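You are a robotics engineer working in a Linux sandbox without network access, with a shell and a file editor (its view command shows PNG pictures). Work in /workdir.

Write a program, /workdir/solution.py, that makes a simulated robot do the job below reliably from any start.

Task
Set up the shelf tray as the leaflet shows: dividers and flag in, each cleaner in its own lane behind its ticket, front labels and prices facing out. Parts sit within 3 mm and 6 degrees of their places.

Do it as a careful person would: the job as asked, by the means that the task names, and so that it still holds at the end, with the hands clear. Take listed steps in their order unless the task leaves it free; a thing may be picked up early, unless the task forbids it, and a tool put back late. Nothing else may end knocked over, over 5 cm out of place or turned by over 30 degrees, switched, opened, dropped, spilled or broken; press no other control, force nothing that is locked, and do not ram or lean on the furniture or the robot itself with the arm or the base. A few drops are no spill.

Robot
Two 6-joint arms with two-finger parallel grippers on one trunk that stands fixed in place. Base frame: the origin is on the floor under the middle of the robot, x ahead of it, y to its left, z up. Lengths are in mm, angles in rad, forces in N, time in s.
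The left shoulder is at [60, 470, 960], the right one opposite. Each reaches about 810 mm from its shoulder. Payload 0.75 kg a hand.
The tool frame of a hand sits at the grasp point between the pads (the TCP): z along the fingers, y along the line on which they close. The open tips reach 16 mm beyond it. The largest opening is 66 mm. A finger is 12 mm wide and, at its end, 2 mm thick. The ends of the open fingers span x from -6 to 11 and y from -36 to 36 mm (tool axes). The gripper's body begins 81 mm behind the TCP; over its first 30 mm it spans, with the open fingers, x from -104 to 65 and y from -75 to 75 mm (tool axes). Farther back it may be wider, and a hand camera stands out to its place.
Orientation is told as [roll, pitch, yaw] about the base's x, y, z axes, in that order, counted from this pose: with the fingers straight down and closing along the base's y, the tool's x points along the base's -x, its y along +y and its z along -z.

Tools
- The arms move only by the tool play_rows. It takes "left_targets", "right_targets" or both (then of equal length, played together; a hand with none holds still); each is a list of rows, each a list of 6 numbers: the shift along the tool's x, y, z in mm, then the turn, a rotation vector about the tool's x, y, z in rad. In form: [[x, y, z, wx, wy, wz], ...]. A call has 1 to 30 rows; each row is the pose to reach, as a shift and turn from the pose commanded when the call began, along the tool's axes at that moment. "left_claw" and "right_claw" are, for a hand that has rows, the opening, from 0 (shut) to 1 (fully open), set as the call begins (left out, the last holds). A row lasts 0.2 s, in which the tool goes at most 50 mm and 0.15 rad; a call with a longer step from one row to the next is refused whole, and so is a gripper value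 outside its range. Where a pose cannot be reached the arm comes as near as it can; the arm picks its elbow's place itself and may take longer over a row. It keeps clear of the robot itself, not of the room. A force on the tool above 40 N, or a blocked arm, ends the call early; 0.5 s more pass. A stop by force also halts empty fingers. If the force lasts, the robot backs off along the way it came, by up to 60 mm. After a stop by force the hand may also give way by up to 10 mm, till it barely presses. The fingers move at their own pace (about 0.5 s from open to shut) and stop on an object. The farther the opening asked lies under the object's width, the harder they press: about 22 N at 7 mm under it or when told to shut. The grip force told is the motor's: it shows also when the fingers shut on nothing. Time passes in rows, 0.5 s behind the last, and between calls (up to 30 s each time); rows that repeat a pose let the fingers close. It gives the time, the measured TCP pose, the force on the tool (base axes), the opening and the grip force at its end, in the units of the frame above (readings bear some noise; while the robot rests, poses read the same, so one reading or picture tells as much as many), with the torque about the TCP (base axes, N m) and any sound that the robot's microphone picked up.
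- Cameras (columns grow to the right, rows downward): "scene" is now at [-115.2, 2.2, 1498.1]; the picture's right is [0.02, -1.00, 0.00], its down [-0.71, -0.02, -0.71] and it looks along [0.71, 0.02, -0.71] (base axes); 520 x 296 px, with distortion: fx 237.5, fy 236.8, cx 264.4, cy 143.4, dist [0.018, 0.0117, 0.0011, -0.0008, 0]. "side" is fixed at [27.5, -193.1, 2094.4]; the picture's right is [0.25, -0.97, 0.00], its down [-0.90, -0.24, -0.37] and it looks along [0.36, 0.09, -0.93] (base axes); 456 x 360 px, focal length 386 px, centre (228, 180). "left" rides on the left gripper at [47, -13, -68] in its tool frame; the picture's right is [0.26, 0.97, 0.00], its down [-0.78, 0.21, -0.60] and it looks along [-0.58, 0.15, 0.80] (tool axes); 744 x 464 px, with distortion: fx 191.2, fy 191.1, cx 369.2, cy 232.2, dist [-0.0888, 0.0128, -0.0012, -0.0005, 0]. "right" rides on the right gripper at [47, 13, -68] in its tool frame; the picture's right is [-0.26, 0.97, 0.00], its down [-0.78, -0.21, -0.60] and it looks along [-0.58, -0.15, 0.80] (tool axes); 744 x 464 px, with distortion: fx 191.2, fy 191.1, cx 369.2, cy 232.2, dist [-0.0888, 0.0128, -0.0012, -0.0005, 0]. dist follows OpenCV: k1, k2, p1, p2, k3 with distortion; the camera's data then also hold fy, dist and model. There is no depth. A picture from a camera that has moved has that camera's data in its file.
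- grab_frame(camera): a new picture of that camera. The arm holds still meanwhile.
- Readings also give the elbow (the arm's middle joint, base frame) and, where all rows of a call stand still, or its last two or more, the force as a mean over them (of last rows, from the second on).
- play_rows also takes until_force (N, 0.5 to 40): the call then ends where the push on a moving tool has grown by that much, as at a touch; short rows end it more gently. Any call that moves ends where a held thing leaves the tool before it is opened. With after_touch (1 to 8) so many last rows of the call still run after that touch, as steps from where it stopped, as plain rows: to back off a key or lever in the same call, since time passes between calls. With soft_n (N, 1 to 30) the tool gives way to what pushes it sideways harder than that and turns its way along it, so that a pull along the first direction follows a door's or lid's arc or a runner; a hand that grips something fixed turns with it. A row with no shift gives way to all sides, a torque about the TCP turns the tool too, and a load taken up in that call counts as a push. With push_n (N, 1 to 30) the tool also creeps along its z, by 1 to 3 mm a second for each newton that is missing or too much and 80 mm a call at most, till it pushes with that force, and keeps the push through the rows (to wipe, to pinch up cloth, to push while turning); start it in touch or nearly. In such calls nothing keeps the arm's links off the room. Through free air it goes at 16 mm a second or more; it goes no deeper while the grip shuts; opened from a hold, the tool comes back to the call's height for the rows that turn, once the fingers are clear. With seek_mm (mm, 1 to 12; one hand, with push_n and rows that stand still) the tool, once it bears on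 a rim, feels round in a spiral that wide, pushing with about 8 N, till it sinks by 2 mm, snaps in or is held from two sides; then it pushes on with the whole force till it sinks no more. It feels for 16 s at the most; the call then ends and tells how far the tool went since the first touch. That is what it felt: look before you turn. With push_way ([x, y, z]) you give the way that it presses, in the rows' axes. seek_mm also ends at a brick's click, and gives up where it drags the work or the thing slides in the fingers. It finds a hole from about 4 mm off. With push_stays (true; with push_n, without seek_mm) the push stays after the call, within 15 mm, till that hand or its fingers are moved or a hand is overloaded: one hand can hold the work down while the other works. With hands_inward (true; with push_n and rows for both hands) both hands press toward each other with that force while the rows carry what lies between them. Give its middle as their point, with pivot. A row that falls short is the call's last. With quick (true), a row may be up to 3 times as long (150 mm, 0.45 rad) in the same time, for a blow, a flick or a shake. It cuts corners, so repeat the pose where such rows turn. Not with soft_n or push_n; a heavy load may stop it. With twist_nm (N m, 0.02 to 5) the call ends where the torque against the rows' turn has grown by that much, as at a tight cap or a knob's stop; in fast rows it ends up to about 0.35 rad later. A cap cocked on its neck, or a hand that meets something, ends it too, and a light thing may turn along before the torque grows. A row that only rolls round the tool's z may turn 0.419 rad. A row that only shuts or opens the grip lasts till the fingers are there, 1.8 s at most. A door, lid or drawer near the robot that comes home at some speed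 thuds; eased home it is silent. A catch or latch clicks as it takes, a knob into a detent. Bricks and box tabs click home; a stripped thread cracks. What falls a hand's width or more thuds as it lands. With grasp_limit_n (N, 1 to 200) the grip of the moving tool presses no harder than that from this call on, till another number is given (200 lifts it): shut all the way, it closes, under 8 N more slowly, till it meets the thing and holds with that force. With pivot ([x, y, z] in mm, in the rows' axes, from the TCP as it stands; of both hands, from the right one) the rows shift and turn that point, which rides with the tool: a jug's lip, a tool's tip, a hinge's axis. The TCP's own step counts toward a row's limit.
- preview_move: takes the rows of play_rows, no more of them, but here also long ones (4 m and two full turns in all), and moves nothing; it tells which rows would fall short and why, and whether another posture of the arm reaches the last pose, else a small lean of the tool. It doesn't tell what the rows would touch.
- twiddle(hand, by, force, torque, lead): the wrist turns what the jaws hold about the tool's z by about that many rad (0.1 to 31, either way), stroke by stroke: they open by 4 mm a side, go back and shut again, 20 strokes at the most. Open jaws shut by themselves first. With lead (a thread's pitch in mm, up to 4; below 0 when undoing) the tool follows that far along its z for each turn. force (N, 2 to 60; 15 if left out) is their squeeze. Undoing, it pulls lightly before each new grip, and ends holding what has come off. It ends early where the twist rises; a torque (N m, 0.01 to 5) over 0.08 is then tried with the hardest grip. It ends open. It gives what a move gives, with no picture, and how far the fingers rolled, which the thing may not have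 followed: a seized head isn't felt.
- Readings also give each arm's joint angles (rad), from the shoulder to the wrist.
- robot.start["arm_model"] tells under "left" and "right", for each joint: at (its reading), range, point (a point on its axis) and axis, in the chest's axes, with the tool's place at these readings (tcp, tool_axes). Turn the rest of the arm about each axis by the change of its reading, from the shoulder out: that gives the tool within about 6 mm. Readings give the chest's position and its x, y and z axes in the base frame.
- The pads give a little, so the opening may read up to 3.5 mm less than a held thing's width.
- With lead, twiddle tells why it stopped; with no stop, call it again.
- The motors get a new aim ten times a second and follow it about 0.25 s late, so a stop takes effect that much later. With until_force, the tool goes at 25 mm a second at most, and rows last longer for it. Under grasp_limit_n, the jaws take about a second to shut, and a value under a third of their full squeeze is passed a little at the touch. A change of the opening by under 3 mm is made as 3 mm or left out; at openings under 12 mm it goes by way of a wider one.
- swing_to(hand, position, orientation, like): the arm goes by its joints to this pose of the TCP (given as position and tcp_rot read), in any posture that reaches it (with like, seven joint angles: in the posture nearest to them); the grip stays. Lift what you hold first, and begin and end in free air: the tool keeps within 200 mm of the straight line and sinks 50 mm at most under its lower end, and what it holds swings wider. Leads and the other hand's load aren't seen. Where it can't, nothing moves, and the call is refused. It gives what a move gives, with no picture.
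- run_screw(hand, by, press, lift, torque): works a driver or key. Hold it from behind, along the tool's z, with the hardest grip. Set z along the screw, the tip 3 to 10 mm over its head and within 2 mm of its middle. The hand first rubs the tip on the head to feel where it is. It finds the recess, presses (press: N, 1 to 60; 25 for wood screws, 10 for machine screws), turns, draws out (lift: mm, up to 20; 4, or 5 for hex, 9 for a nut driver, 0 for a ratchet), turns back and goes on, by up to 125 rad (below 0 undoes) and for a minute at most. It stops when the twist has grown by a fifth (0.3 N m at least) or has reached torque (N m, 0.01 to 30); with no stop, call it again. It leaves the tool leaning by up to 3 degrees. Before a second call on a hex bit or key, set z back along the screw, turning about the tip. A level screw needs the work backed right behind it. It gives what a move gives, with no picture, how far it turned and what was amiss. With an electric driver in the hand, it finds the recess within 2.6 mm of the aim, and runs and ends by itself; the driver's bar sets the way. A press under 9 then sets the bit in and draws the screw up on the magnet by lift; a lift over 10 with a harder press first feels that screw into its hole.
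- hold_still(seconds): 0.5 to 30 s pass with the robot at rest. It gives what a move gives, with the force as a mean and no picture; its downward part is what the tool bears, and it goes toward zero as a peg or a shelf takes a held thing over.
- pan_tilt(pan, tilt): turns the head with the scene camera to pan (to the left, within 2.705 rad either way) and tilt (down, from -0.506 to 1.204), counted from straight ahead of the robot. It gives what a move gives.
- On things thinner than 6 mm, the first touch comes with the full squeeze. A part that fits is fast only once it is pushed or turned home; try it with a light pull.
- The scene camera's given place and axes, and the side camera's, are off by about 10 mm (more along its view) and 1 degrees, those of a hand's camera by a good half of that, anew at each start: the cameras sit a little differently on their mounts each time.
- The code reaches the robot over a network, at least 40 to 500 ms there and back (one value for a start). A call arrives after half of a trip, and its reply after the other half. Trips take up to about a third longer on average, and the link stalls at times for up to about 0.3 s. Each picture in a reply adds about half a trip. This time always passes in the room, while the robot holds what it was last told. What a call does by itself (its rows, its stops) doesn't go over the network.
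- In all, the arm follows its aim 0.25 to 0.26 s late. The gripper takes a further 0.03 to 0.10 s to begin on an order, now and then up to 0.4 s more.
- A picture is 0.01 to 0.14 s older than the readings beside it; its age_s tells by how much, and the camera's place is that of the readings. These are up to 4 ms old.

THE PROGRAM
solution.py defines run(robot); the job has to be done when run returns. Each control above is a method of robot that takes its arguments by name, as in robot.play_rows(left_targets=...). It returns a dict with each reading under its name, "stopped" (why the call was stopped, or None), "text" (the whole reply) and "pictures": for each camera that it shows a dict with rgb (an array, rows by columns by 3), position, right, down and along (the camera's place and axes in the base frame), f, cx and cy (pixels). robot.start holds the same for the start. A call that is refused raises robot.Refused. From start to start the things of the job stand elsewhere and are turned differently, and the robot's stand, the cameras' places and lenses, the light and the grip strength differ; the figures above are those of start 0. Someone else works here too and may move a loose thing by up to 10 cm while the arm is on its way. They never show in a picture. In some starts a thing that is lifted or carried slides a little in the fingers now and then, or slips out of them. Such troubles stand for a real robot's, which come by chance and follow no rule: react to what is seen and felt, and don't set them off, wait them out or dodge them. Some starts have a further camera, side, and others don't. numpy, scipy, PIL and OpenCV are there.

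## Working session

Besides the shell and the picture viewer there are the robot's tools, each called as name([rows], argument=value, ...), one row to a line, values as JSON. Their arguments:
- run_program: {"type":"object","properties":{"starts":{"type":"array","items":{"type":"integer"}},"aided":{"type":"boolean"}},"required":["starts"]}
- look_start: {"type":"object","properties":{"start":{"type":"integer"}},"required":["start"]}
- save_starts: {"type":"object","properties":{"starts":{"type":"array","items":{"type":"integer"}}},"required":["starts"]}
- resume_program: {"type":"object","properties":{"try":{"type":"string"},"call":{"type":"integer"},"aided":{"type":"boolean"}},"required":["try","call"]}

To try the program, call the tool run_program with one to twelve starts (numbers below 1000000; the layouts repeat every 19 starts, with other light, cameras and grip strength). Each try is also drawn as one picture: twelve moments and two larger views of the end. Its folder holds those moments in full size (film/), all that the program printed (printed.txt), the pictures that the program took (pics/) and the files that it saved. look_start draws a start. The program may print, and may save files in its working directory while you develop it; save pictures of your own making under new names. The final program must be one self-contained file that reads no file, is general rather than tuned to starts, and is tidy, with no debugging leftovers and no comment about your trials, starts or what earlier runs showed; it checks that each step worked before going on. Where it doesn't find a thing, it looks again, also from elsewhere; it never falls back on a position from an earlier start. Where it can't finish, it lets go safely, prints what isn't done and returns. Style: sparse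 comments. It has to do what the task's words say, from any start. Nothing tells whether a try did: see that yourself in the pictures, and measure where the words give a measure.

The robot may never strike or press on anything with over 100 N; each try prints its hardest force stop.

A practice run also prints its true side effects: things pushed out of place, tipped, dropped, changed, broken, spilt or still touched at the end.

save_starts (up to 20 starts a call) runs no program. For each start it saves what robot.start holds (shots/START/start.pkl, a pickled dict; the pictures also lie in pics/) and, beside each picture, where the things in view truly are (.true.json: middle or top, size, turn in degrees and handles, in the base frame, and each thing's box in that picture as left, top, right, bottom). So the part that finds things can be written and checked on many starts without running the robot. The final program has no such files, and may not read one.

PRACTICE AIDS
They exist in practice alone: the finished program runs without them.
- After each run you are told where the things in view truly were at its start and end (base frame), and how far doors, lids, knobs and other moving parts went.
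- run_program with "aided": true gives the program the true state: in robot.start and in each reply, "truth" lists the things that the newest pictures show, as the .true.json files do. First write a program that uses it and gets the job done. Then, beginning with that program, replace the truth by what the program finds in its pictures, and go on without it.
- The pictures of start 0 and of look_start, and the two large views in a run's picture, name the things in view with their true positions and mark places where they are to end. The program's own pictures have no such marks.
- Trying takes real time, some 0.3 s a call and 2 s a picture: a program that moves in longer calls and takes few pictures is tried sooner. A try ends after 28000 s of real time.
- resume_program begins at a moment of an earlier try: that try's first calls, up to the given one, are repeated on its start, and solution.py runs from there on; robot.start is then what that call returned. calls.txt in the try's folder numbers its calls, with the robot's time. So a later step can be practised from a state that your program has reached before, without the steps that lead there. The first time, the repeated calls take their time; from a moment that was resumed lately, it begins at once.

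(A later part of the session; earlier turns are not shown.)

```bash
cd /workdir && ls && wc -l src/*.py && cat build.sh && cat dev/ed.py
```

```text
build.sh
dev
pics
runs
shots
solution.py
src
start0
tmp
  142 src/a_geom.py
  111 src/b_solid.py
  123 src/c_models.py
   97 src/d_filter.py
  229 src/e_vision.py
   96 src/f_search.py
  270 src/g_arm.py
  264 src/h_world.py
  120 src/i_plan.py
  430 src/j_job.py
 1882 total
#!/bin/bash
# build.sh [final | extra.py ...]
cd /workdir; cat src/[a-z]_*.py > solution.py
if [ "$1" != final ]; then cat dev/trace.py "$@" >> solution.py; fi
python3 -c "compile(open('/workdir/solution.py').read(),'s','exec')" && wc -l solution.py
def sub(path, a, b, n=1):
    s=open(path).read(); assert s.count(a)>=1, (path,a); assert n!=1 or s.count(a)==1,(path,a,s.count(a)); open(path,'w').write(s.replace(a,b))
def between(path, a, b, new):
    s=open(path).read(); i=s.index(a); j=s.index(b,i) if b else len(s); open(path,'w').write(s[:i]+new+s[j:])
import glob
a,b,c,d,e,f,g,h,i,j=sorted(glob.glob('/workdir/src/[a-j]_*.py'))[:10]
t='/workdir/dev/trace.py'
```

```bash
cd /workdir && cat src/j_*.py
```

```text
# ---------------------------------------------------------------- the job

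class Job(Planner):
    def go(self, arm, T, opening=None, bow=1):
        """Takes the tool to T round all that is known; the other arm makes way if need be."""
        points = [finger_skin(opening or arm.gap)] + ([put(arm.held.state, arm.held.skin)] if arm.held else [])
        for attempt in range(3):
            way = route(arm, T, arm.bow if arm.held else bow, self.room(), np.vstack(points))
            if way:
                if arm.follow(*way, **({arm.side + '_claw': opening / OPEN} if opening else {})):
                    return True
            elif attempt or arm.twin.held or T is HOME[arm.side] or not self.park(arm.twin):
                break
        return False

    def park(self, arm):
        return self.go(arm, HOME[arm.side], OPEN)

    def see(self, arms, *bodies):
        """Takes a picture with each arm. Returns, for each body, the pictures that bear it out."""
        shots = [self.shoot(arm) for arm in arms]
        return [self.match(shots, body) for body in bodies]

    def view(self, arm, targets, hidden, distance, tilt, used, liking=np.zeros_like, others=()):
        """Takes a hand camera to a good place to look from, other than those used already."""
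        for _ in range(3):
            T = self.viewpoint(arm, targets, hidden, [*others, arm.twin.balls(arm.twin.q)], distance, tilt, used, liking)
            if T is None:
                break
            used.append(T)
            if strides(np.array([arm.pose(), T]))[0] < 30 or self.go(arm, T, OPEN):
                return True
        return False

    # ---- finding things

    def overview(self, *anchors):
        """Finds the tray, the holder or the carton with the head camera, turning the head if one is missing."""
        missing, sides = list(anchors), {self.tray: (50, -330, 450), self.holder: (450, 50, -330), self.carton: (-330, 50, 450)}
        for pan, tilt in ((0, .8), (.3, .75), (-.3, .75), (0, 1.), (0, .6)):
            self.robot.pan_tilt(pan=pan, tilt=tilt)
            shots = [self.shoot()]
            for body in self.anchors:
                if body in self.known and body not in missing:
                    self.match(shots, body)
            missing = [body for body in missing if not any(
                self.hunt(shots, body, None, self.spots(shots, body, np.array([430, y, TABLE_Z]), (210, 300))) for y in sides[body])]
            if not missing:
                return self.keep_out()
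        raise Stuck('the ' + missing[0].name + ' is not to be seen')

    def tour(self, arm, other, stops):
        """Pictures of the tray and another anchor from some (point, half sizes, distance, tilt, azimuth).

        The clearest sights are taken in first, while the arm's errors are still unknown. None if there is no clear one.
        """
        shots, used = [], []
        for middle, size, distance, tilt, azimuth in stops:
            targets = middle + np.array(list(itertools.product(*[(-s, s) for s in size])))
            if self.view(arm, targets, None, distance, tilt, used, lambda a: -((np.degrees(a) - azimuth) / 30) ** 2):
                shots.append(self.shoot(arm))
        arm.calibrated = arm.calibrated or self.calibrate(arm, shots)
        clarity = {(shot, body): (self.sight(shot, body) or 0) / body.need for shot in shots for body in (self.tray, other)}
        if not arm.calibrated or max(clarity.values(), default=0) < 1.3:
            return None
        seen = {body for shot, body in sorted(clarity, key=clarity.get, reverse=True) if self.match([shot], body)}
        return shots if len(seen) == 2 else None

    def survey(self):
        self.barred = [barrier(frame((0, 0, TABLE_Z)), (250, 800), (-800, 800), 200)]
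        for arm in self.arms:
            arm.rest()
            if not self.park(arm):
                raise Stuck('an arm cannot leave its starting place')
        self.overview(*self.anchors)
        for swerve in (0, 25, -25, 12, -12):
            tray, holder = put(self.tray.pose(), (0, 0, 45)), put(self.holder.pose(), (-70, -80, 85))
            shots = self.tour(self.left, self.holder, [(holder, (30, 60, 5), 250, 30, swerve - 15), (tray, (50, 90, 5), 260, 35, swerve - 40),
                                                       (holder, (30, 60, 5), 200, 55, swerve)])
            if shots and self.name_tickets(shots):
                break
            self.regain(self.tray, self.holder)
        else:
            raise Stuck('the dividers and tickets are not clearly to be seen')
        self.park(self.left)
        for swerve in (0, 20, -20, 35, -35):
            tray, carton = put(self.tray.pose(), (0, 0, 45)), put(self.carton.pose(), (0, 0, 110))
            shots = self.tour(self.right, self.carton, [(tray, (50, 90, 5), 260, 35, swerve + 40)] + [
                (carton, (40, 110, 5), 270, tilt, azimuth + swerve) for tilt, azimuth in ((15, 45), (12, 0), (15, -45), (45, 5))])
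            if shots and self.find_bottles(shots[1:]):
                return self.keep_out()
            self.regain(self.carton)
        raise Stuck('not all cleaners are to be seen')

    def find_bottles(self, shots):
        """Finds the bottles in the carton; a second round seeks anew those that do not hold up beside the rest."""
        for _ in range(2):
            for part in self.bottles[::2] + self.bottles[1::2]:
                if part not in self.known:
                    self.hunt(shots, part, self.carton, self.spots(shots, part, put(self.carton.pose(), (0, 0, 4)), (110, 200)))
            self.known[:] = [body for body in self.known if body not in self.bottles
                             or sum((self.sight(shot, body) or 0) >= body.need for shot in shots) > 1]
        return all(part in self.known for part in self.bottles)

    def keep_out(self):
        """Bars the space of the leaflet and the shelf, behind the anchors, and that of bottles not yet found."""
        self.barred = [barrier(self.holder.pose(), (44, 300), (-300, 220), 320), barrier(self.carton.pose(), (94, 300), (-330, -30), 300),
                       barrier(self.tray.pose(), (100, 215), (-400, 400), 40), barrier(self.tray.pose(), (215, 500), (-900, 900), 500)]
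        if not all(part in self.known for part in self.bottles):
            self.barred.append(barrier(self.carton.pose(), (-90, 90), (-175, 175), 195))

    def name_tickets(self, shots):
        """Tells the tickets by their colours and puts them in the order of the lanes."""
        rim = [(-2, y, z) for y in (-28.7, 28.7) for z in range(22, 48, 4)]
        rim += [(x, y, z) for y in range(-24, 25, 6) for x, z in ((-2, 48), (-2, 18.5), (0, 50))]
        costs = []
        for part in self.tickets:
            P, tones = put(part.pose(), rim), []
            for shot in shots:
                uv = shot.pixel(P)
                seen = shot.inside(uv) & (shot.cast(P)[1] == shot.bodies.index(part))
                tones += list(tone(shot.read(uv[None])[0])[seen])
            if len(tones) < 15:
                return False
            costs.append(np.mean(np.minimum(unlike(np.array(tones)[:, None], tone(np.float32(list(TICKETS.values())))), 4), 0))
        order = min(itertools.permutations(range(4)), key=lambda order: sum(costs[k][n] for n, k in enumerate(order)))
        self.tickets = [self.tickets[k] for k in order]
        for part, (name, colour) in zip(self.tickets, TICKETS.items()):
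            part.name, part.shape = name + ' ticket', Shape(ticket_pieces(colour))
        return True

    def regain(self, *anchors):
        """Takes the free arms out of the head camera's view and finds some anchors anew."""
        for arm in self.arms:
            if not arm.held:
                self.park(arm)
        self.overview(*anchors)

    def find(self, part, doubted=False):
        """Looks for a part from several sides, and for what it stands in, until its pose is confirmed."""
        anchor, used, shots = part.parent, [], []
        arm = min(self.arms, key=lambda arm: norm(part.pose()[:2, 3] - SHOULDER[arm.side][:2]))
        for attempt in range(7):
            targets = put(part.pose(), part.skin[::len(part.skin) // 20])
            if not self.view(arm, targets, part, 215 + 20 * attempt, (40, 20, 55)[attempt % 3], used):
                arm = arm.twin
                continue
            shots = [self.shoot(arm)] + shots[:3]
            based, found = self.match(shots[:1], anchor), not doubted and self.match(shots[:1], part)
            if not (based or doubted or found and self.faint(anchor)):
                self.regain(anchor)
                shots, found = [], False
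            elif not found and part.kind == 'bottle' and len(shots) > 1:
                found = self.hunt(shots, part, anchor, self.spots(shots, part, part.pose()[:3, 3], (125, 125)))
            elif not found and part.kind != 'flag' and len(shots) > 2:
                found = self.hunt(shots, part, anchor, self.tumbles(part))
            if found and (part.kind != 'bottle' or self.sure(part) or attempt > 0):
                return
        raise Stuck('the ' + part.name + ' is not to be seen')

    def recover(self, arm, part):
        """Backs off from a part that has left the fingers, and finds where it has come to rest."""
        foot = part.pose()[:3, 3] * (1, 1, 0) + TABLE_Z * UP
        anchor = min(self.anchors, key=lambda body: distance(foot, [body], 900))
        T, arm.held = inv(anchor.pose()) @ part.pose(), None
        part.reset(anchor, upright(*T[:2, 3], self.floor[anchor], heading(T)), spread((3, 3, .3), (.3, .3, 5)))
        arm.grip(part.opening)
        arm.glide(shifted(arm.pose(), part.pose()[:3, :3] @ part.away(inv(part.pose()) @ arm.pose())), 10, True)
        self.find(part, part in self.dividers + self.tickets)

    # ---- handling

    def post(self, arm, part, place, grasp, bow, used):
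        """Takes the free hand to where it can watch a part being set down: for a bottle, across the other hand's view."""
        def liking(azimuth):
            edge_on = np.sin(azimuth - heading(poses[0])) ** 4 * (part.name != 'bleach')
            return -(part.kind == 'bottle') * (edge_on + (own[0] * np.cos(azimuth) + own[1] * np.sin(azimuth)) ** 2)

        rise = self.rise(part, place.anchor)
        poses = [place.pose(0), place.pose(rise)] + ([] if arm.held else [part.pose(), shifted(part.pose(), rise * UP)])
        own = unit((poses[0] @ grasp @ arm.camera.state - poses[0])[:3, 3] * (1, 1, .3))
        others = [arm.balls(q) for q in arm.angles(np.array(poses) @ grasp, bow) if np.isfinite(q).all()]
        others += [(put(T, part.balls[:, :3]), part.balls[:, 3]) for T in poses]
        low = part.skin[part.skin[:, 2] < 110]
        targets = put(place.pose(12 if part.kind == 'bottle' else part.depth + 4), low[::len(low) // 24])
        self.view(arm.twin, targets, part, 215 if part.kind == 'bottle' else 185, 45, used, liking, others)

    def pick(self, arm, part, grasp, bow):
        """Takes hold of a part and lifts it clear. False if it is not where it was believed or is not caught."""
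        def tool(share):
            return part.pose() @ shifted(grasp, share * part.away(grasp))

        def miss():
            return (inv(tool(0)) @ arm.pose() @ np.r_[PINCH, 1])[:3] - PINCH

        def unchanged(share):
            return strides(np.array([arm.pose(), tool(share)]))[0] < 45

        anchor = part.parent
        if not self.go(arm, tool(1), part.opening, bow):
            return False
        part.loosen(spread((.7, .7, 0), (0, 0, 1)) if part.kind == 'bottle' else SEATED)
        based, found = self.see([arm], anchor, part)
        if not (found and (based or self.faint(anchor)) and unchanged(1)):
            return False
        clear = tool(1)
        for share in (.75, .3, .08):
            arm.glide(tool(share), 12)
        self.see([arm], anchor, part)
        for _ in range(4 if unchanged(0) else 0):
            arm.glide(tool(0))
            if (np.abs(miss()) < (1.5, .7, 1.5)).all():
                break
        if unchanged(0) and norm(miss()) < 5:
            arm.grip(0)
        if abs(arm.gap - part.width) > (1.6 if part.width < 4 else 5):
            arm.grip(part.opening)
            arm.glide(clear, 12)
            return False
        pads, twist = frame(put(grasp, PINCH), np.c_[np.cross(grasp[:3, 1], UP), grasp[:3, 1], UP]), part.kind == 'bottle'
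        part.pass_to(arm)
        part.loosen(spread((.7, 5, .7), (4, 1, 1.2 if twist else 4)), pads)
        part.pin(inv(grasp), spread((1e3, .35, 1e3), (.7, 1e3, 1e3 if twist else .7)), pads)
        arm.held = part
        arm.fade(150)
        anchor.loosen(spread((1.5, 1.5, 0), (0, 0, .6)) * (1 if anchor is self.holder else .3))
        self.lift(arm, part, anchor)
        return True

    def lift(self, arm, part, anchor):
        """Raises a held part straight up until it is seen to be clear of what stood round it."""
        start, rise = arm.pose(), self.rise(part, anchor)
        arm.glide(shifted(start, 8 * UP), 9, True)
        for _ in range(3):
            arm.glide(shifted(start, rise * UP), 9, True)
            self.inspect(arm, part, anchor)
            short = self.rise(part, anchor) + self.floor[anchor] - put(inv(anchor.pose()) @ part.pose(), part.foot)[:, 2].min()
            rise += short
            if short < 9:
                break

    def inspect(self, arm, part, anchor):
        """Measures a held part and an anchor with both hand cameras. True if both were seen."""
        part.loosen(spread((.4, .1, .4), (.15, .5, .15)), inv(part.state) @ frame(PINCH))
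        return all(self.see([arm.twin, arm], anchor, part))

    def hang(self, arm, place, height, aside=(0, 0), speed=8, touching=False):
        return arm.glide(place.pose(height, aside) @ inv(arm.held.state), speed, touching)

    def steer(self, arm, place, height, within, aside=(0, 0)):
        for k in range(4):
            self.hang(arm, place, height - .4 * k, aside)
            if (np.abs(place.miss(arm.held)[:, :2] - aside) < within).all():
                break

    def insert(self, arm, part, place):
        """Puts a hovering plate or stem into its slot. A divider enters short of the back stop and slides up to it."""
        mouth, short = part.depth, np.array([-3.5 * (part.kind == 'divider') * np.cos(heading(place.T)), 0])
        for _ in range(3):
            self.steer(arm, place, mouth + 9, 2, short)
            if not self.inspect(arm, part, place.anchor):
                break
            self.steer(arm, place, mouth + 4.5, (2, .8) if short.any() else .9, short)
            for height in (mouth - 3, mouth - 8):
                self.hang(arm, place, height, short, 4, True)
            if place.miss(part)[:, 2].min() > mouth - 3:
                continue
            for height in (mouth - 9, 8) if short.any() else ():
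                self.hang(arm, place, height, -.15 * short, 4, True)
            for press in (2, 7):
                self.hang(arm, place, -press, speed=5, touching=True)
                seen, miss = self.inspect(arm, part, place.anchor), place.miss(part)
                if not seen or miss[:, 2].min() < 2:
                    break
            if seen and miss[:, 2].min() < 2.5 and miss[:, 2].max() < 7 and norm(miss[:, :2]).max() < 3:
                return True
            self.hang(arm, place, mouth + 7, speed=6, touching=True)
        return False

    def stand(self, arm, part, place):
        """Steers a hovering bottle down until it all but touches its place: pressed on, it would swing in the fingers."""
        rise, care = self.rise(part, place.anchor), 1 if place.final else 2.5
        self.steer(arm, place, rise - 3, 2.5)
        self.hang(arm, place, rise / 2, speed=12)
        self.steer(arm, place, 7, 2)
        for k in range(12 if self.inspect(arm, part, place.anchor) else 0):
            self.hang(arm, place, 1.6, speed=5)
            miss = place.miss(part)
            if norm(miss[:, :2].mean(0)) < care * (.7 + .07 * k) and miss[:, 2].min() < 2.2:
                return True
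        return False

    def release(self, arm, part, place):
        grasp = inv(part.state)
        arm.grip(part.opening)
        arm.held = None
        arm.fade(150)
        part.pass_to(place.anchor)
        place.anchor.loosen(spread((.4, .4, 0), (0, 0, .15)))
        part.loosen(spread((.7, .7, 20), (20, 20, 1.2)))
        part.pin(upright(*part.state[:2, 3], place.T[2, 3], heading(part.state)),
                 spread((1e3, 1e3, .2), (.15, .15, 1e3)) if part.kind == 'bottle' else spread((1e3, 1e3, 1.5), (1.2, 1.2, 1e3)))
        start = arm.pose()
        for share in (.3, 1):
            arm.glide(shifted(start, share * place.pose()[:3, :3] @ part.away(grasp)), 10, True)
        if not self.see([arm.twin, arm], place.anchor, part)[1]:
            self.find(part)
        if part.kind != 'bottle' and place.has(part, 2):
            part.pin(place.T, SEATED)

    def carry(self, arm, part, place, left, grasp):
        """Takes a held part to a place and sets it down there, or else at the next best one, which it returns."""
        def shifted_in_hand():
            return strides(np.array([inv(part.state), grasp]))[0] > 35

        used = []
        for attempt in range(8):
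            if attempt or shifted_in_hand():
                place, grasp = self.choose(arm, part, left), inv(part.state)
            rise = self.rise(part, place.anchor)
            if self.go(arm, place.pose(rise) @ inv(part.state)):
                self.post(arm, part, place, inv(part.state), arm.bow, used)
                if not self.inspect(arm, part, place.anchor):
                    if attempt % 2:
                        self.regain(place.anchor)
                elif shifted_in_hand():
                    continue
                elif (self.stand if part.kind == 'bottle' else self.insert)(arm, part, place):
                    self.release(arm, part, place)
                    return place
                else:
                    self.hang(arm, place, rise, speed=10, touching=True)
            left[place] += 1.2 * HOP
        raise Stuck('the ' + part.name + ' does not go into its place')

    def let_go(self, arm):
        """Lowers what a hand still holds onto whatever lies below it, and opens the hand."""
        part = arm.held
        with contextlib.suppress(Slipped):
            arm.glide(self.lowered(part, part.pose()) @ inv(part.state), 5, True)
        arm.held = None
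        part.pass_to(None)
        arm.grip(part.opening)
        arm.glide(shifted(arm.pose(), 50 * UP), 8, True)

    def bring(self, part, goal):
        """Takes a part to its goal, by way of stands if one grasp won't do."""
        within, origin = 1.7, Place(part.parent, part.state)
        if part.kind == 'bottle' and not self.sure(part):
            self.find(part)
        for _ in range(12):
            if self.left.reply['time_s'] > PATIENCE:
                break
            arm, k, place, left = self.plan(part, goal)
            grasp, origin = part.grasps[k], Place(part.parent, part.state) if part.kind == 'bottle' else origin
            self.post(arm, part, place, grasp, part.bows[k], [])
            try:
                if not self.pick(arm, part, grasp, part.bows[k]):
                    part.costs[k] += 2
                    self.find(part)
                    continue
                origin = self.carry(arm, part, place, {origin: 4 * HOP, **left}, grasp)
                part.costs[k] += 1 if origin is place else 3
                within = min(within + .35 * (origin is goal), 2.7)
            except Slipped:
                self.recover(arm, part)
            if goal.has(part, within):
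                return
        raise Stuck('the ' + part.name + ' does not stay in its place')

    def steps(self):
        """Each part with its place, in the leaflet's order; within a step, the far places first."""
        for part, y in zip(self.dividers[::-1], SLOTS[::-1]):
            yield part, (0, y)
        for part, y in zip(self.tickets[::-1], LANES[::-1]):
            yield part, (POCKET_X, y)
        yield self.flag, (SOCKET_X, 0)
        for row in (0, 1):
            for (name, kind), y in zip(CLEANERS.items(), LANES):
                waiting = [part for part in self.bottles if part.name == name and part not in self.done]
                yield min(waiting, key=lambda part: part.pose()[0, 3]), (kind['places'][row], y + kind['places'][2])

    def review(self):
        """Looks at the tray from both sides. Returns the parts that are not in their places."""
        shots = []
        for arm, side in ((self.left, 1), (self.right, -1)):
            used = []
            for y, tilt in ((90, 50), (0, 35)):
                targets = put(self.tray.pose(), list(itertools.product((-85, 0), (side * y - 60, side * y + 60), (60, 120))))
                if self.view(arm, targets, None, 230, tilt, used):
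                    shots.append(self.shoot(arm))
            self.park(arm)
        if not self.match(shots, self.tray):
            self.regain(self.tray)
            return self.review() if self.left.reply['time_s'] < PATIENCE else list(self.done)
        return [part for part, goal in self.done.items()
                if not self.match(shots, part) and part.kind != 'divider' or not goal.has(part, 2.6)]

    def work(self):
        self.survey()
        for part, (x, y) in self.steps():
            goal = Place(self.tray, upright(x, y, FLOOR_Z), final=True)
            self.bring(part, goal)
            self.done[part] = goal
        for last in (False, True):
            amiss = {part: self.done.pop(part) for part in self.review()}
            if not amiss or last:
                break
            for part, goal in amiss.items():
                self.find(part)
                if not goal.has(part, 2.4):
                    self.bring(part, goal)
                self.done[part] = goal


def run(robot):
    job, why = Job(robot), 'not seen in place at the end'
    try:
        job.work()
    except Stuck as stuck:
        why = stuck
    for arm in job.arms:
        if arm.held:
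            job.let_go(arm)
    for arm in job.arms:
        job.park(arm)
    undone = [part.name for part in job.dividers + job.tickets + [job.flag] + job.bottles if part not in job.done]
    print(f'Not done: {", ".join(undone)} ({why}).' if undone else 'The tray is set up.')
```

```bash
cd /workdir && cat src/h_*.py src/i_*.py
```

```text
# ---------------------------------------------------------------- what is known of the room

class Part(Body):
    """A thing that goes into the tray, with the ways to hold it."""

    def __init__(self, belief, kind, name, pieces, points, azimuths, tilts, liked, width, opening, depth):
        super().__init__(belief, name, Shape(pieces))
        self.kind, self.width, self.opening, self.depth, self.skin = kind, width, opening, depth, self.shape.skin(12)
        self.facing = np.zeros(180)
        rows = [(p, a, t, r) for p in points for a in azimuths for t in tilts for r in (0, 180) if t or not r]
        T = np.array([frame(p, attitude(*rad([a, t, r]))) @ frame(-PINCH) for p, a, t, r in rows])
        cost = np.array([((t - liked) / 25) ** 2 + r / 180 * (.4 if kind == 'bottle' else 2) + norm(np.subtract(p, points[0])) / 25
                         for p, a, t, r in rows])
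        fits = [self.shape.distance(put(G, finger_skin(width + 3)), 9).min() > -1
                and self.shape.distance(put(G, HAND_CORE), 20).min() > INSET + 4 for G in T]
        bows = (1, -1) if kind == 'flag' else (1,)
        self.grasps, self.bows = np.concatenate([T[fits]] * len(bows)), np.repeat(bows, sum(fits))
        self.costs = np.tile(cost[fits], len(bows)) + 2 * (self.bows < 0)
        size = self.shape.high - self.shape.low
        long = size.argmax()
        radius = norm(np.delete(size, long)) / 2
        self.balls = np.c_[self.shape.middle + np.outer(np.linspace(-.4, .4, 5) * size[long], np.eye(3)[long]), np.full(5, radius)]
        self.foot = box(*zip(self.shape.low[:2], self.shape.high[:2]), (0,), None)[0] * (.15 if kind == 'flag' else 1)

    def strain(self, Q):
        """Cost of a nearly straight elbow, whose friction under a heavy load reads like a blow."""
        bend = 1. if self.name == 'floor cleaner' else .8 if self.kind == 'bottle' else .6
        return (np.maximum(bend - Q[..., 2], 0) / .1) ** 2

    def away(self, grasps):
        """Where the open hand waits before it takes hold, relative to the grasp."""
        if self.kind == 'flag':
            return -70 * unit(grasps[..., :3, 2] * (1, 1, 0)) + 10 * UP
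        return np.broadcast_to(48 * UP, grasps.shape[:-2] + (3,))


def divider(belief):
    return Part(belief, 'divider', 'divider', divider_pieces(), [(0, 0, 48), (-25, 0, 48)], (0, 180), (0, 15, 25, 35, 45, 55),
                30, 3, 28, BACK_Z - FLOOR_Z)


def ticket(belief):
    return Part(belief, 'ticket', 'ticket', ticket_pieces(WHITE), [(0, y, 36) for y in (0, -8, 8, -16, 16)], (90, -90),
                range(0, 55, 6), 15, 3, 22, FRONT_Z - FLOOR_Z)


def flag(belief):
    return Part(belief, 'flag', 'flag', flag_pieces(), [(0, 0, z) for z in (125, 105, 145, 85)], (0, 90, -90),
                range(40, 91, 5), 65, 9, 40, SOCKET_Z - FLOOR_Z)


def bottle(belief, name):
    low, _, radius, _, y = CLEANERS[name]['cap']
    return Part(belief, 'bottle', name, bottle_pieces(CLEANERS[name]), [(0, y, low + 8.5)], range(0, 360, 15),
                (0, 20, 35, 48, 60), 15, 2 * radius - 1, 52, 68)


def distance(P, bodies, most):
    gaps = [body.shape.distance(put(inv(body.pose()), P.reshape(-1, 3)), most).reshape(P.shape[:-1]) for body in bodies]
    return np.min(gaps + [np.full(P.shape[:-1], most)], 0)


def barrier(T, x, y, height):
    return Body(None, 'barrier', Shape([box(x, y, (0, height), UNSEEN)]), None, T)


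class World:
    def __init__(self, robot):
        self.robot, self.belief = robot, Belief()
        belief = self.belief
        self.left, self.right = self.arms = [Arm(belief, robot, side) for side in ('left', 'right')]
        self.left.twin, self.right.twin = self.right, self.left
        self.head = Node(belief, None, np.eye(4), np.zeros(6))
        self.eye = Node(belief, self.head, np.eye(4), spread((9, 9, 15), 1.1))
        self.lenses = itertools.cycle([Node(belief, None, np.eye(4), np.zeros(6)) for _ in range(8)])
        self.tray, self.holder, self.carton = self.anchors = [Body(belief, name, Shape(pieces)) for name, pieces in (
            ('tray', tray_pieces()), ('holder', holder_pieces()), ('carton', carton_pieces()))]
        self.floor = {self.tray: FLOOR_Z, self.holder: 8, self.carton: 4}
        self.dividers, self.tickets = [divider(belief) for _ in SLOTS], [ticket(belief) for _ in LANES]
        self.flag, self.bottles = flag(belief), [bottle(belief, name) for name in CLEANERS for _ in range(2)]
        seats = DIVIDER_SEATS + TICKET_SEATS + [(0, 0)]
        for part, (x, y) in zip(self.dividers + self.tickets + [self.flag], seats):
            part.reset(self.holder, frame((x, y, 8)), SEATED)
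        self.known, self.barred, self.rooms, self.done = [], [], [], {}

    def group(self, body):
        return [body] + [part for part in self.dividers + self.tickets + [self.flag] + self.bottles if part.parent is body]

    def faint(self, anchor):
        """Whether an anchor may fail to show: the holder is black, once the dividers are out of it."""
        return anchor is self.holder and all(part.parent is not anchor for part in self.dividers)

    def room(self, without=None):
        bodies = [body for body in self.known + self.barred if body is not without and body.parent not in self.arms]
        corners = np.array([put(body.pose(), [body.shape.low, body.shape.high]) for body in bodies])
        for listed, then, room in self.rooms:
            if listed == bodies and np.abs(then - corners).max() < 3:
                return room
        self.rooms = [(bodies, corners, Room(bodies))] + self.rooms[:1]
        return self.rooms[0][2]

    def shoot(self, arm=None):
        """A picture whose camera pose stays in the filter for the next few pictures."""
        name = arm.side if arm else 'scene'
        picture = self.robot.grab_frame(camera=name)['pictures'][name]
        if not arm:
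            self.head.state = told_pose(picture)
        lens = next(self.lenses)
        lens.reset(arm.camera if arm else self.eye, np.eye(4), spread(.25, .06))
        lens.pass_to(None)
        shot = Shot(picture, lens, self.known)
        shot.raw = picture['rgb']
        for each in self.arms:
            shot.hands += each.fingers(lens, inv(each.camera.state)) if each is arm else each.fingers(None, each.pose()) + [
                Body(None, 'hand', HAND, None, each.pose())]
        return shot

    def calibrate(self, arm, shots):
        """Finds the hand camera's mount from the open fingers, which stay put and dark in all pictures."""
        picture = self.robot.start['pictures'][arm.side]
        shot = Shot({**picture, 'rgb': np.max([picture['rgb']] + [shot.raw for shot in shots], 0)}, arm.camera, [])
        shot.hands = arm.fingers(arm, np.eye(4))
        quality = fit(shot, arm, shot.hands, .55)
        for shot in shots:
            shot.hands[:2] = arm.fingers(shot.camera, inv(arm.camera.state))
        return quality is not None and quality >= .55

    def jump(self, body, slide):
        """Believes that a body has made a sudden move; a held one may have slid down a good way."""
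        if body.parent in self.arms:
            x, _, z = body.parent.pose()[2, :3]
            axes = frame(PINCH, turn(1, np.arctan2(x, z)))
            body.state = shifted(body.state, -slide * axes[:3, 2])
            body.loosen(spread((4, .5, 9), (1.5, 8, 1.5)), inv(body.state) @ axes)
        else:
            body.loosen(spread((4, 4, 1), (1, 1, 8)) if isinstance(body, Part) else spread((6, 6, 0), (0, 0, 2)))

    def sight(self, shot, body, need=2):
        """How well a body with its load fits a picture; the belief only changes if that is as good as needed."""
        return fit(shot, body, [part for part in self.group(body) if part in self.known], need)

    def match(self, shots, body):
        """Fits a body, and returns the pictures that bear it out.

        A sudden move is assumed if that explains all the pictures together clearly better.
        """
        def trial(order, slide=None):
            self.belief.restore(before)
            if slide is not None:
                self.jump(body, slide)
            qualities = [self.sight(shot, body, body.need) for shot in order]
            good = [shot for shot, quality in zip(order, qualities) if (quality or 0) >= body.need]
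            gain = sum(quality - .7 * body.need for quality in qualities if (quality or 0) >= body.need)
            return gain - (slide is not None) * (.06 + .035 * len(order)), good, self.belief.snapshot(), qualities

        before = self.belief.snapshot()
        trials = [trial(shots)]
        if any(quality is not None and quality < .8 for quality in trials[0][3]):
            trials += [trial(order, 0) for order in (shots, shots[::-1])[:len(shots)]]
        if body.parent in self.arms and len(trials[0][1]) < len(shots):
            trials += [trial(shots, slide) for slide in (20, 40)]
        _, good, after, _ = max(trials, key=lambda result: result[0])
        self.belief.restore(after)
        if body in self.bottles:
            for shot in good:
                self.face(shot, body)
        return good

    def put_at(self, body, parent, T, shot):
        """Believes that body is near T, as seen in shot; anything but a plate stands upright."""
        if body in self.dividers + self.tickets:
            body.reset(parent, inv(parent.pose()) @ T, spread(6, 10), frame(body.shape.middle))
        else:
            mm, deg = (5, 12) if body in self.bottles else (12, 4)
            body.reset(shot.camera, inv(shot.camera.pose()) @ T, spread((mm, mm, 20), (3, 3, deg)), frame(body.shape.middle))
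            body.pass_to(parent)
            body.pin(body.state, spread((1e3, 1e3, .3), (.1, .1, 1e3)))

    def clues(self, body, shot, middle):
        if body in self.bottles:
            return by_colour(*probes(body, [body], np.array([-.1, 0, 1]), 4), 16)
        if body is self.carton:
            groups = [(np.array([(-89.7, y, z) for y in np.linspace(-170, 170, 18) for z in (8, 28)]), CARD, TABLE, 1)]
        else:
            groups = by_colour(*probes(body, self.group(body), shot.camera.pose()[:3, 3] - middle, 5))
        low, high = body.shape.low - 18, body.shape.high + 18
        around = [(low[0], y, 0) for y in np.linspace(low[1], high[1], 14)]
        around += [(x, y, 0) for x in np.linspace(low[0], 0, 4) for y in (low[1], high[1])]
        return groups + [(np.array(around), TABLE, CARD if body is self.carton else GREY, .5)]

    def spots(self, shots, body, middle, reach):
        """Upright poses round a point at which the colours in the pictures suit a body."""
        small = body in self.bottles
        yaws = rad(np.arange(0, 360, 15) if small else np.arange(-24, 25, 3))
        found = search(shots, self.clues(body, shots[0], middle), middle, reach, yaws, *((3, 6) if small else (5, 16)))
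        others = [other.pose()[:2, 3] for other in (self.bottles if small else self.anchors) if other in self.known and other is not body]
        return [T @ upright(0, 0, 0, half) for _, T in found if all(norm(T[:2, 3] - p) > (35 if small else 100) for p in others)
                for half in ((0, np.pi) if body.name == 'floor cleaner' else (0,))]

    def lowered(self, part, T):
        """The pose in which a part, let straight down from T, first touches something."""
        poses = shifted(T, -np.arange(0, T[2, 3] + part.shape.radius - TABLE_Z, 2)[:, None] * UP)
        P = put(poses, part.skin)
        gaps = np.minimum(P[..., 2] - TABLE_Z, distance(P, [body for body in self.known if body is not part], 3))
        return poses[np.argmax(gaps.min(1) < 1)]

    def tumbles(self, part):
        """Poses in which a plate that has dropped where it is believed may have come to rest."""
        long = int(part.kind == 'ticket')
        above = frame(put(part.pose(), (0, 0, 0)) + 100 * UP, part.pose()[:3, :3])
        return [part.pose()] + [self.lowered(part, above @ frame(aside * np.eye(3)[1 - long], turn(long, lean)) @ frame(-part.shape.middle))
                                for aside in range(-48, 49, 16) for lean in rad(np.arange(-90, 91, 22.5))]

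    def hunt(self, shots, body, parent, poses):
        """Keeps the one of some poses of a body that its outlines in the pictures bear out best."""
        before, former = self.belief.snapshot(), body.parent
        neighbours = [part for part in self.known if part is not body and part not in self.anchors]
        new = [part for part in self.group(body) if part not in self.known]
        self.known += new
        best, kept = 0, before
        for T in poses:
            self.put_at(body, parent, T, shots[0])
            if max([self.sight(shot, body, body.need) or 0 for shot in shots]) >= body.need:
                score = sum(q - body.need + .12 for q in (self.sight(shot, body) for shot in shots) if q is not None)
                if score > best and (not parent or (distance(put(body.pose(), body.skin), neighbours, 3) < 2).mean() < .2):
                    best, kept = score, self.belief.snapshot()
            self.belief.restore(before)
            if best > .3 * len(shots):
                break
        self.belief.restore(kept)
        body.parent = parent if best else former
        if not best:
            self.known[:] = [part for part in self.known if part not in new]
        elif body in self.bottles:
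            body.facing[:] = 0
            for shot in shots:
                self.face(shot, body)
        return best > 0

    def sure(self, part):
        """Whether the print has shown which way a bottle faces."""
        return lead(part.facing) > 3

    def face(self, shot, part):
        """Turns the believed pose of a bottle to agree with its print, once that is beyond doubt."""
        evidence = read_label(shot, part)
        vote = maximum_filter1d(evidence, 7, mode='wrap') + .1 * evidence
        part.facing = part.facing + vote * min(lead(vote) / 6, 1)
        part.facing = np.maximum(part.facing - part.facing.max(), -45)
        if not self.sure(part):
            return
        k = (part.facing.argmax() + 90) % 180 - 90
        if abs(k) > 6:
            part.facing, evidence = np.roll(part.facing, -k), np.roll(evidence, -k)
            part.loosen(spread(0, (0, 0, 10)) if part.name == 'bleach' else spread((1, 3, 0), (0, 0, 1)))
            part.state = part.state @ upright(0, 0, 0, rad(2. * k))
        near = np.arange(-8, 9)
        k = near[evidence[near].argmax()]
        if part.name == 'bleach' and abs(k) < 8 and evidence[k] > max(3, .7 * evidence.max()):
            before = part.state
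            part.pin(before @ upright(0, 0, 0, rad(2. * k)), spread(1e3, (1e3, 1e3, 1.5 + 8 / evidence[k])))
            part.facing = np.roll(part.facing, -round(heading(inv(before) @ part.state) / rad(2)))


# ---------------------------------------------------------------- planning

HOME = {'left': frame((225, 520, 1210), attitude(rad(10), rad(25))), 'right': frame((225, -520, 1210), attitude(rad(-10), rad(25)))}
HOP, PATIENCE = 5., 3600.


class Place:
    """A pose on an anchor: a part's goal, or else a stand, which has a cost and needs less care."""

    def __init__(self, anchor, T, cost=0., final=False):
        self.anchor, self.T, self.cost, self.final = anchor, T, cost, final

    def pose(self, height=0., aside=(0, 0)):
        return shifted(self.anchor.pose() @ self.T @ frame((*aside, 0)), height * UP)

    def miss(self, part):
        """Where the corners of a part's foot are, from where they belong."""
        return put(inv(self.pose()) @ part.pose(), part.foot) - part.foot

    def has(self, part, within):
        T, points = inv(self.pose()) @ part.pose(), np.outer((0, 1), part.shape.middle)
        return part.parent is self.anchor and norm(put(T, points) - points).max() < within and norm(rotvec(T[:3, :3])) < rad(2 * within)


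class Planner(World):
    def rise(self, part, anchor):
        """How far above its place a part is clear of what stands round it."""
        return 48 if anchor is self.carton else part.depth + (10 if part.kind == 'bottle' else 24)

    def effort(self, arm, part, places, grasps, bows):
        """Cost of holding a part at each place by each grasp, and the wrist's roll there."""
        poses = np.array([place.pose() for place in places])
        T = poses[:, None] @ grasps
        rises = np.array([self.rise(part, place.anchor) for place in places])[:, None, None] * UP
        Q = [arm.angles(shifted(T, d), bows) for d in (0, rises, part.away(grasps) @ np.swapaxes(poses[:, :3, :3], 1, 2))]
        free = np.min([slack(q) for q in Q], 0)
        free[np.abs(Q[1] - Q[0]).max(-1) > 1.2] = -1
        cost, room = np.full(free.shape, np.inf), self.room(part)
        for row, there, away, spare in zip(cost, Q[0], Q[2], free):
            ok = spare > 0
            gap = room.clearance(arm, np.array([there[ok], away[ok]][:2 if part.kind == 'flag' else 1]), finger_skin(part.opening)).min(0)
            row[ok] = np.where(gap > 3, (np.maximum(.35 - spare[ok], 0) / .17) ** 2 + (np.maximum(20 - gap, 0) / 7) ** 2, np.inf)
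        return cost + part.strain(np.nan_to_num(Q[1])), Q[0][..., 5]

    def stands(self, part):
        """Free places where a part can wait for another grasp."""
        others = [body for body in self.known if body is not part]
        if part.kind != 'bottle':
            spots = {'divider': [(0, y) for y in SLOTS], 'ticket': [(POCKET_X, y) for y in LANES], 'flag': []}[part.kind]
            places = [Place(self.tray, upright(x, y, FLOOR_Z)) for x, y in spots]
            return [place for place in places if all(norm(place.pose()[:3, 3] - body.pose()[:3, 3]) > 20
                                                     for body in others if body is not self.tray)]
        spots = [(self.tray, x, y, FLOOR_Z) for x in (-31, -12) for y in LANES]
        spots += [(self.carton, x, y, 4) for x in (-35, 0) for y in (110, 55, 0, -55, -110)]
        found, skin = [], part.skin[part.skin[:, 2] > 9]
        for anchor, x, y, z in spots:
            places = [Place(anchor, upright(x, y, z, yaw)) for yaw in rad(np.arange(0, 360, 30))]
            gaps = distance(put(np.array([place.pose(8) for place in places]), skin), others, 14).min(1)
            for place, gap in zip(places, gaps):
                place.cost = ((14 - gap) / 6) ** 2
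            found.append([place for place, gap in zip(places, gaps) if gap > 4.5])
        boxed = sorted(found[8:], key=lambda places: -sum(4 - place.cost for place in places))
        return sum(found[:8] + boxed[:2], [])

    def hops(self, part, start, end):
        """Cost of each move from the start places to the end places by each grasp."""
        swing = np.abs(start[1][:, None] - end[1]) * (part.grasps[:, 2, 2] > -.99)
        return np.where(swing < 2.9, start[0][:, None] + end[0] + part.costs + HOP, np.inf)

    def plan(self, part, goal):
        """The arm, the grasp and the place of the next move, and the cost that remains from each place."""
        here = [self.effort(arm, part, [Place(part.parent, part.state)], part.grasps, part.bows) for arm in self.arms]
        for places in ([goal], None):
            places = places or [goal] + self.stands(part)
            there = [self.effort(arm, part, places, part.grasps, part.bows) for arm in self.arms]
            between = np.min([self.hops(part, each, each).min(-1) for each in there], 0)
            left, own = np.r_[0, np.full(len(places) - 1, np.inf)], np.array([place.cost for place in places])
            for _ in range(3):
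                left[1:] = ((between + left).min(1) + own)[1:]
            total = np.array([self.hops(part, a, b)[0] for a, b in zip(here, there)]) + left[:, None]
            if total.min() < 2.4 * HOP:
                break
        if not np.isfinite(total.min()):
            raise Stuck('no grasp reaches both the ' + part.name + ' and its place')
        a, p, g = np.unravel_index(total.argmin(), total.shape)
        return self.arms[a], g, places[p], dict(zip(places, left))

    def choose(self, arm, part, left):
        """The best place for a part as it really sits in the hand, given the cost that remains from each."""
        if len(left) <= 2:
            left.update((place, 2.5 * HOP + place.cost) for place in self.stands(part))
        costs = self.effort(arm, part, list(left), inv(part.state)[None], arm.bow)[0][:, 0]
        return list(left)[np.argmin(costs + np.minimum(list(left.values()), 60))]

    def viewpoint(self, arm, targets, hidden, others, distance, tilt, used, liking):
        """A free tool pose from which the hand camera sees many of the target points; None if there is none."""
        a, t, r, d = (x.ravel() for x in np.meshgrid(np.arange(-120, 121, 15), (5, 20, 35, 50, 65, 80), (0, 180),
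                                                      distance * np.array([.8, 1, 1.25, 1.6, 2.1])))
        R, middle = attitude(rad(a), rad(t), rad(r)), targets.mean(0)
        eyes = middle - d[:, None] * (R @ unit(np.array([-.17, 0, 1])))
        T = frame(eyes - R @ arm.camera.state[:3, 3], R)
        Q = arm.angles(T, 1)
        i = np.flatnonzero((slack(Q) > .1) & (put(T, -LINKS[5])[:, 0] > -60))
        gap = np.minimum(self.room().clearance(arm, Q[i], finger_skin(OPEN)), arm.spacing(Q[i], others) - 10)
        i, gap = i[gap > 22], gap[gap > 22]
        if not len(i):
            return None
        rays = unit(eyes[i, None] - targets)
        clear = self.room(hidden).gaps(targets[:, None] + rays[:, :, None] * np.arange(10, 130, 4.)[:, None]).min(-1) > 0
        centres, radii = others[0]
        to = centres - targets[:, None]
        along = np.clip(np.einsum('ntk,tbk->ntb', rays, to), 0, d[i, None, None])
        clear &= (norm(to - along[..., None] * rays[:, :, None]) > .6 * radii).all(-1)
        score = (4 * clear.mean(1) - 2 * np.abs(np.log(d[i] / distance)) - ((t[i] - tilt) / 35) ** 2 - r[i] / 150
                 - np.maximum(40 - gap, 0) / 30 - .12 * norm(Q[i] - arm.q) - (a[i] / 130) ** 2 + liking(rad(a[i])))
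        for pose in used:
            score -= 3 * np.exp(-(norm(T[i, :3, 3] - pose[:3, 3]) / 90) ** 2)
        return T[i[score.argmax()]]
```

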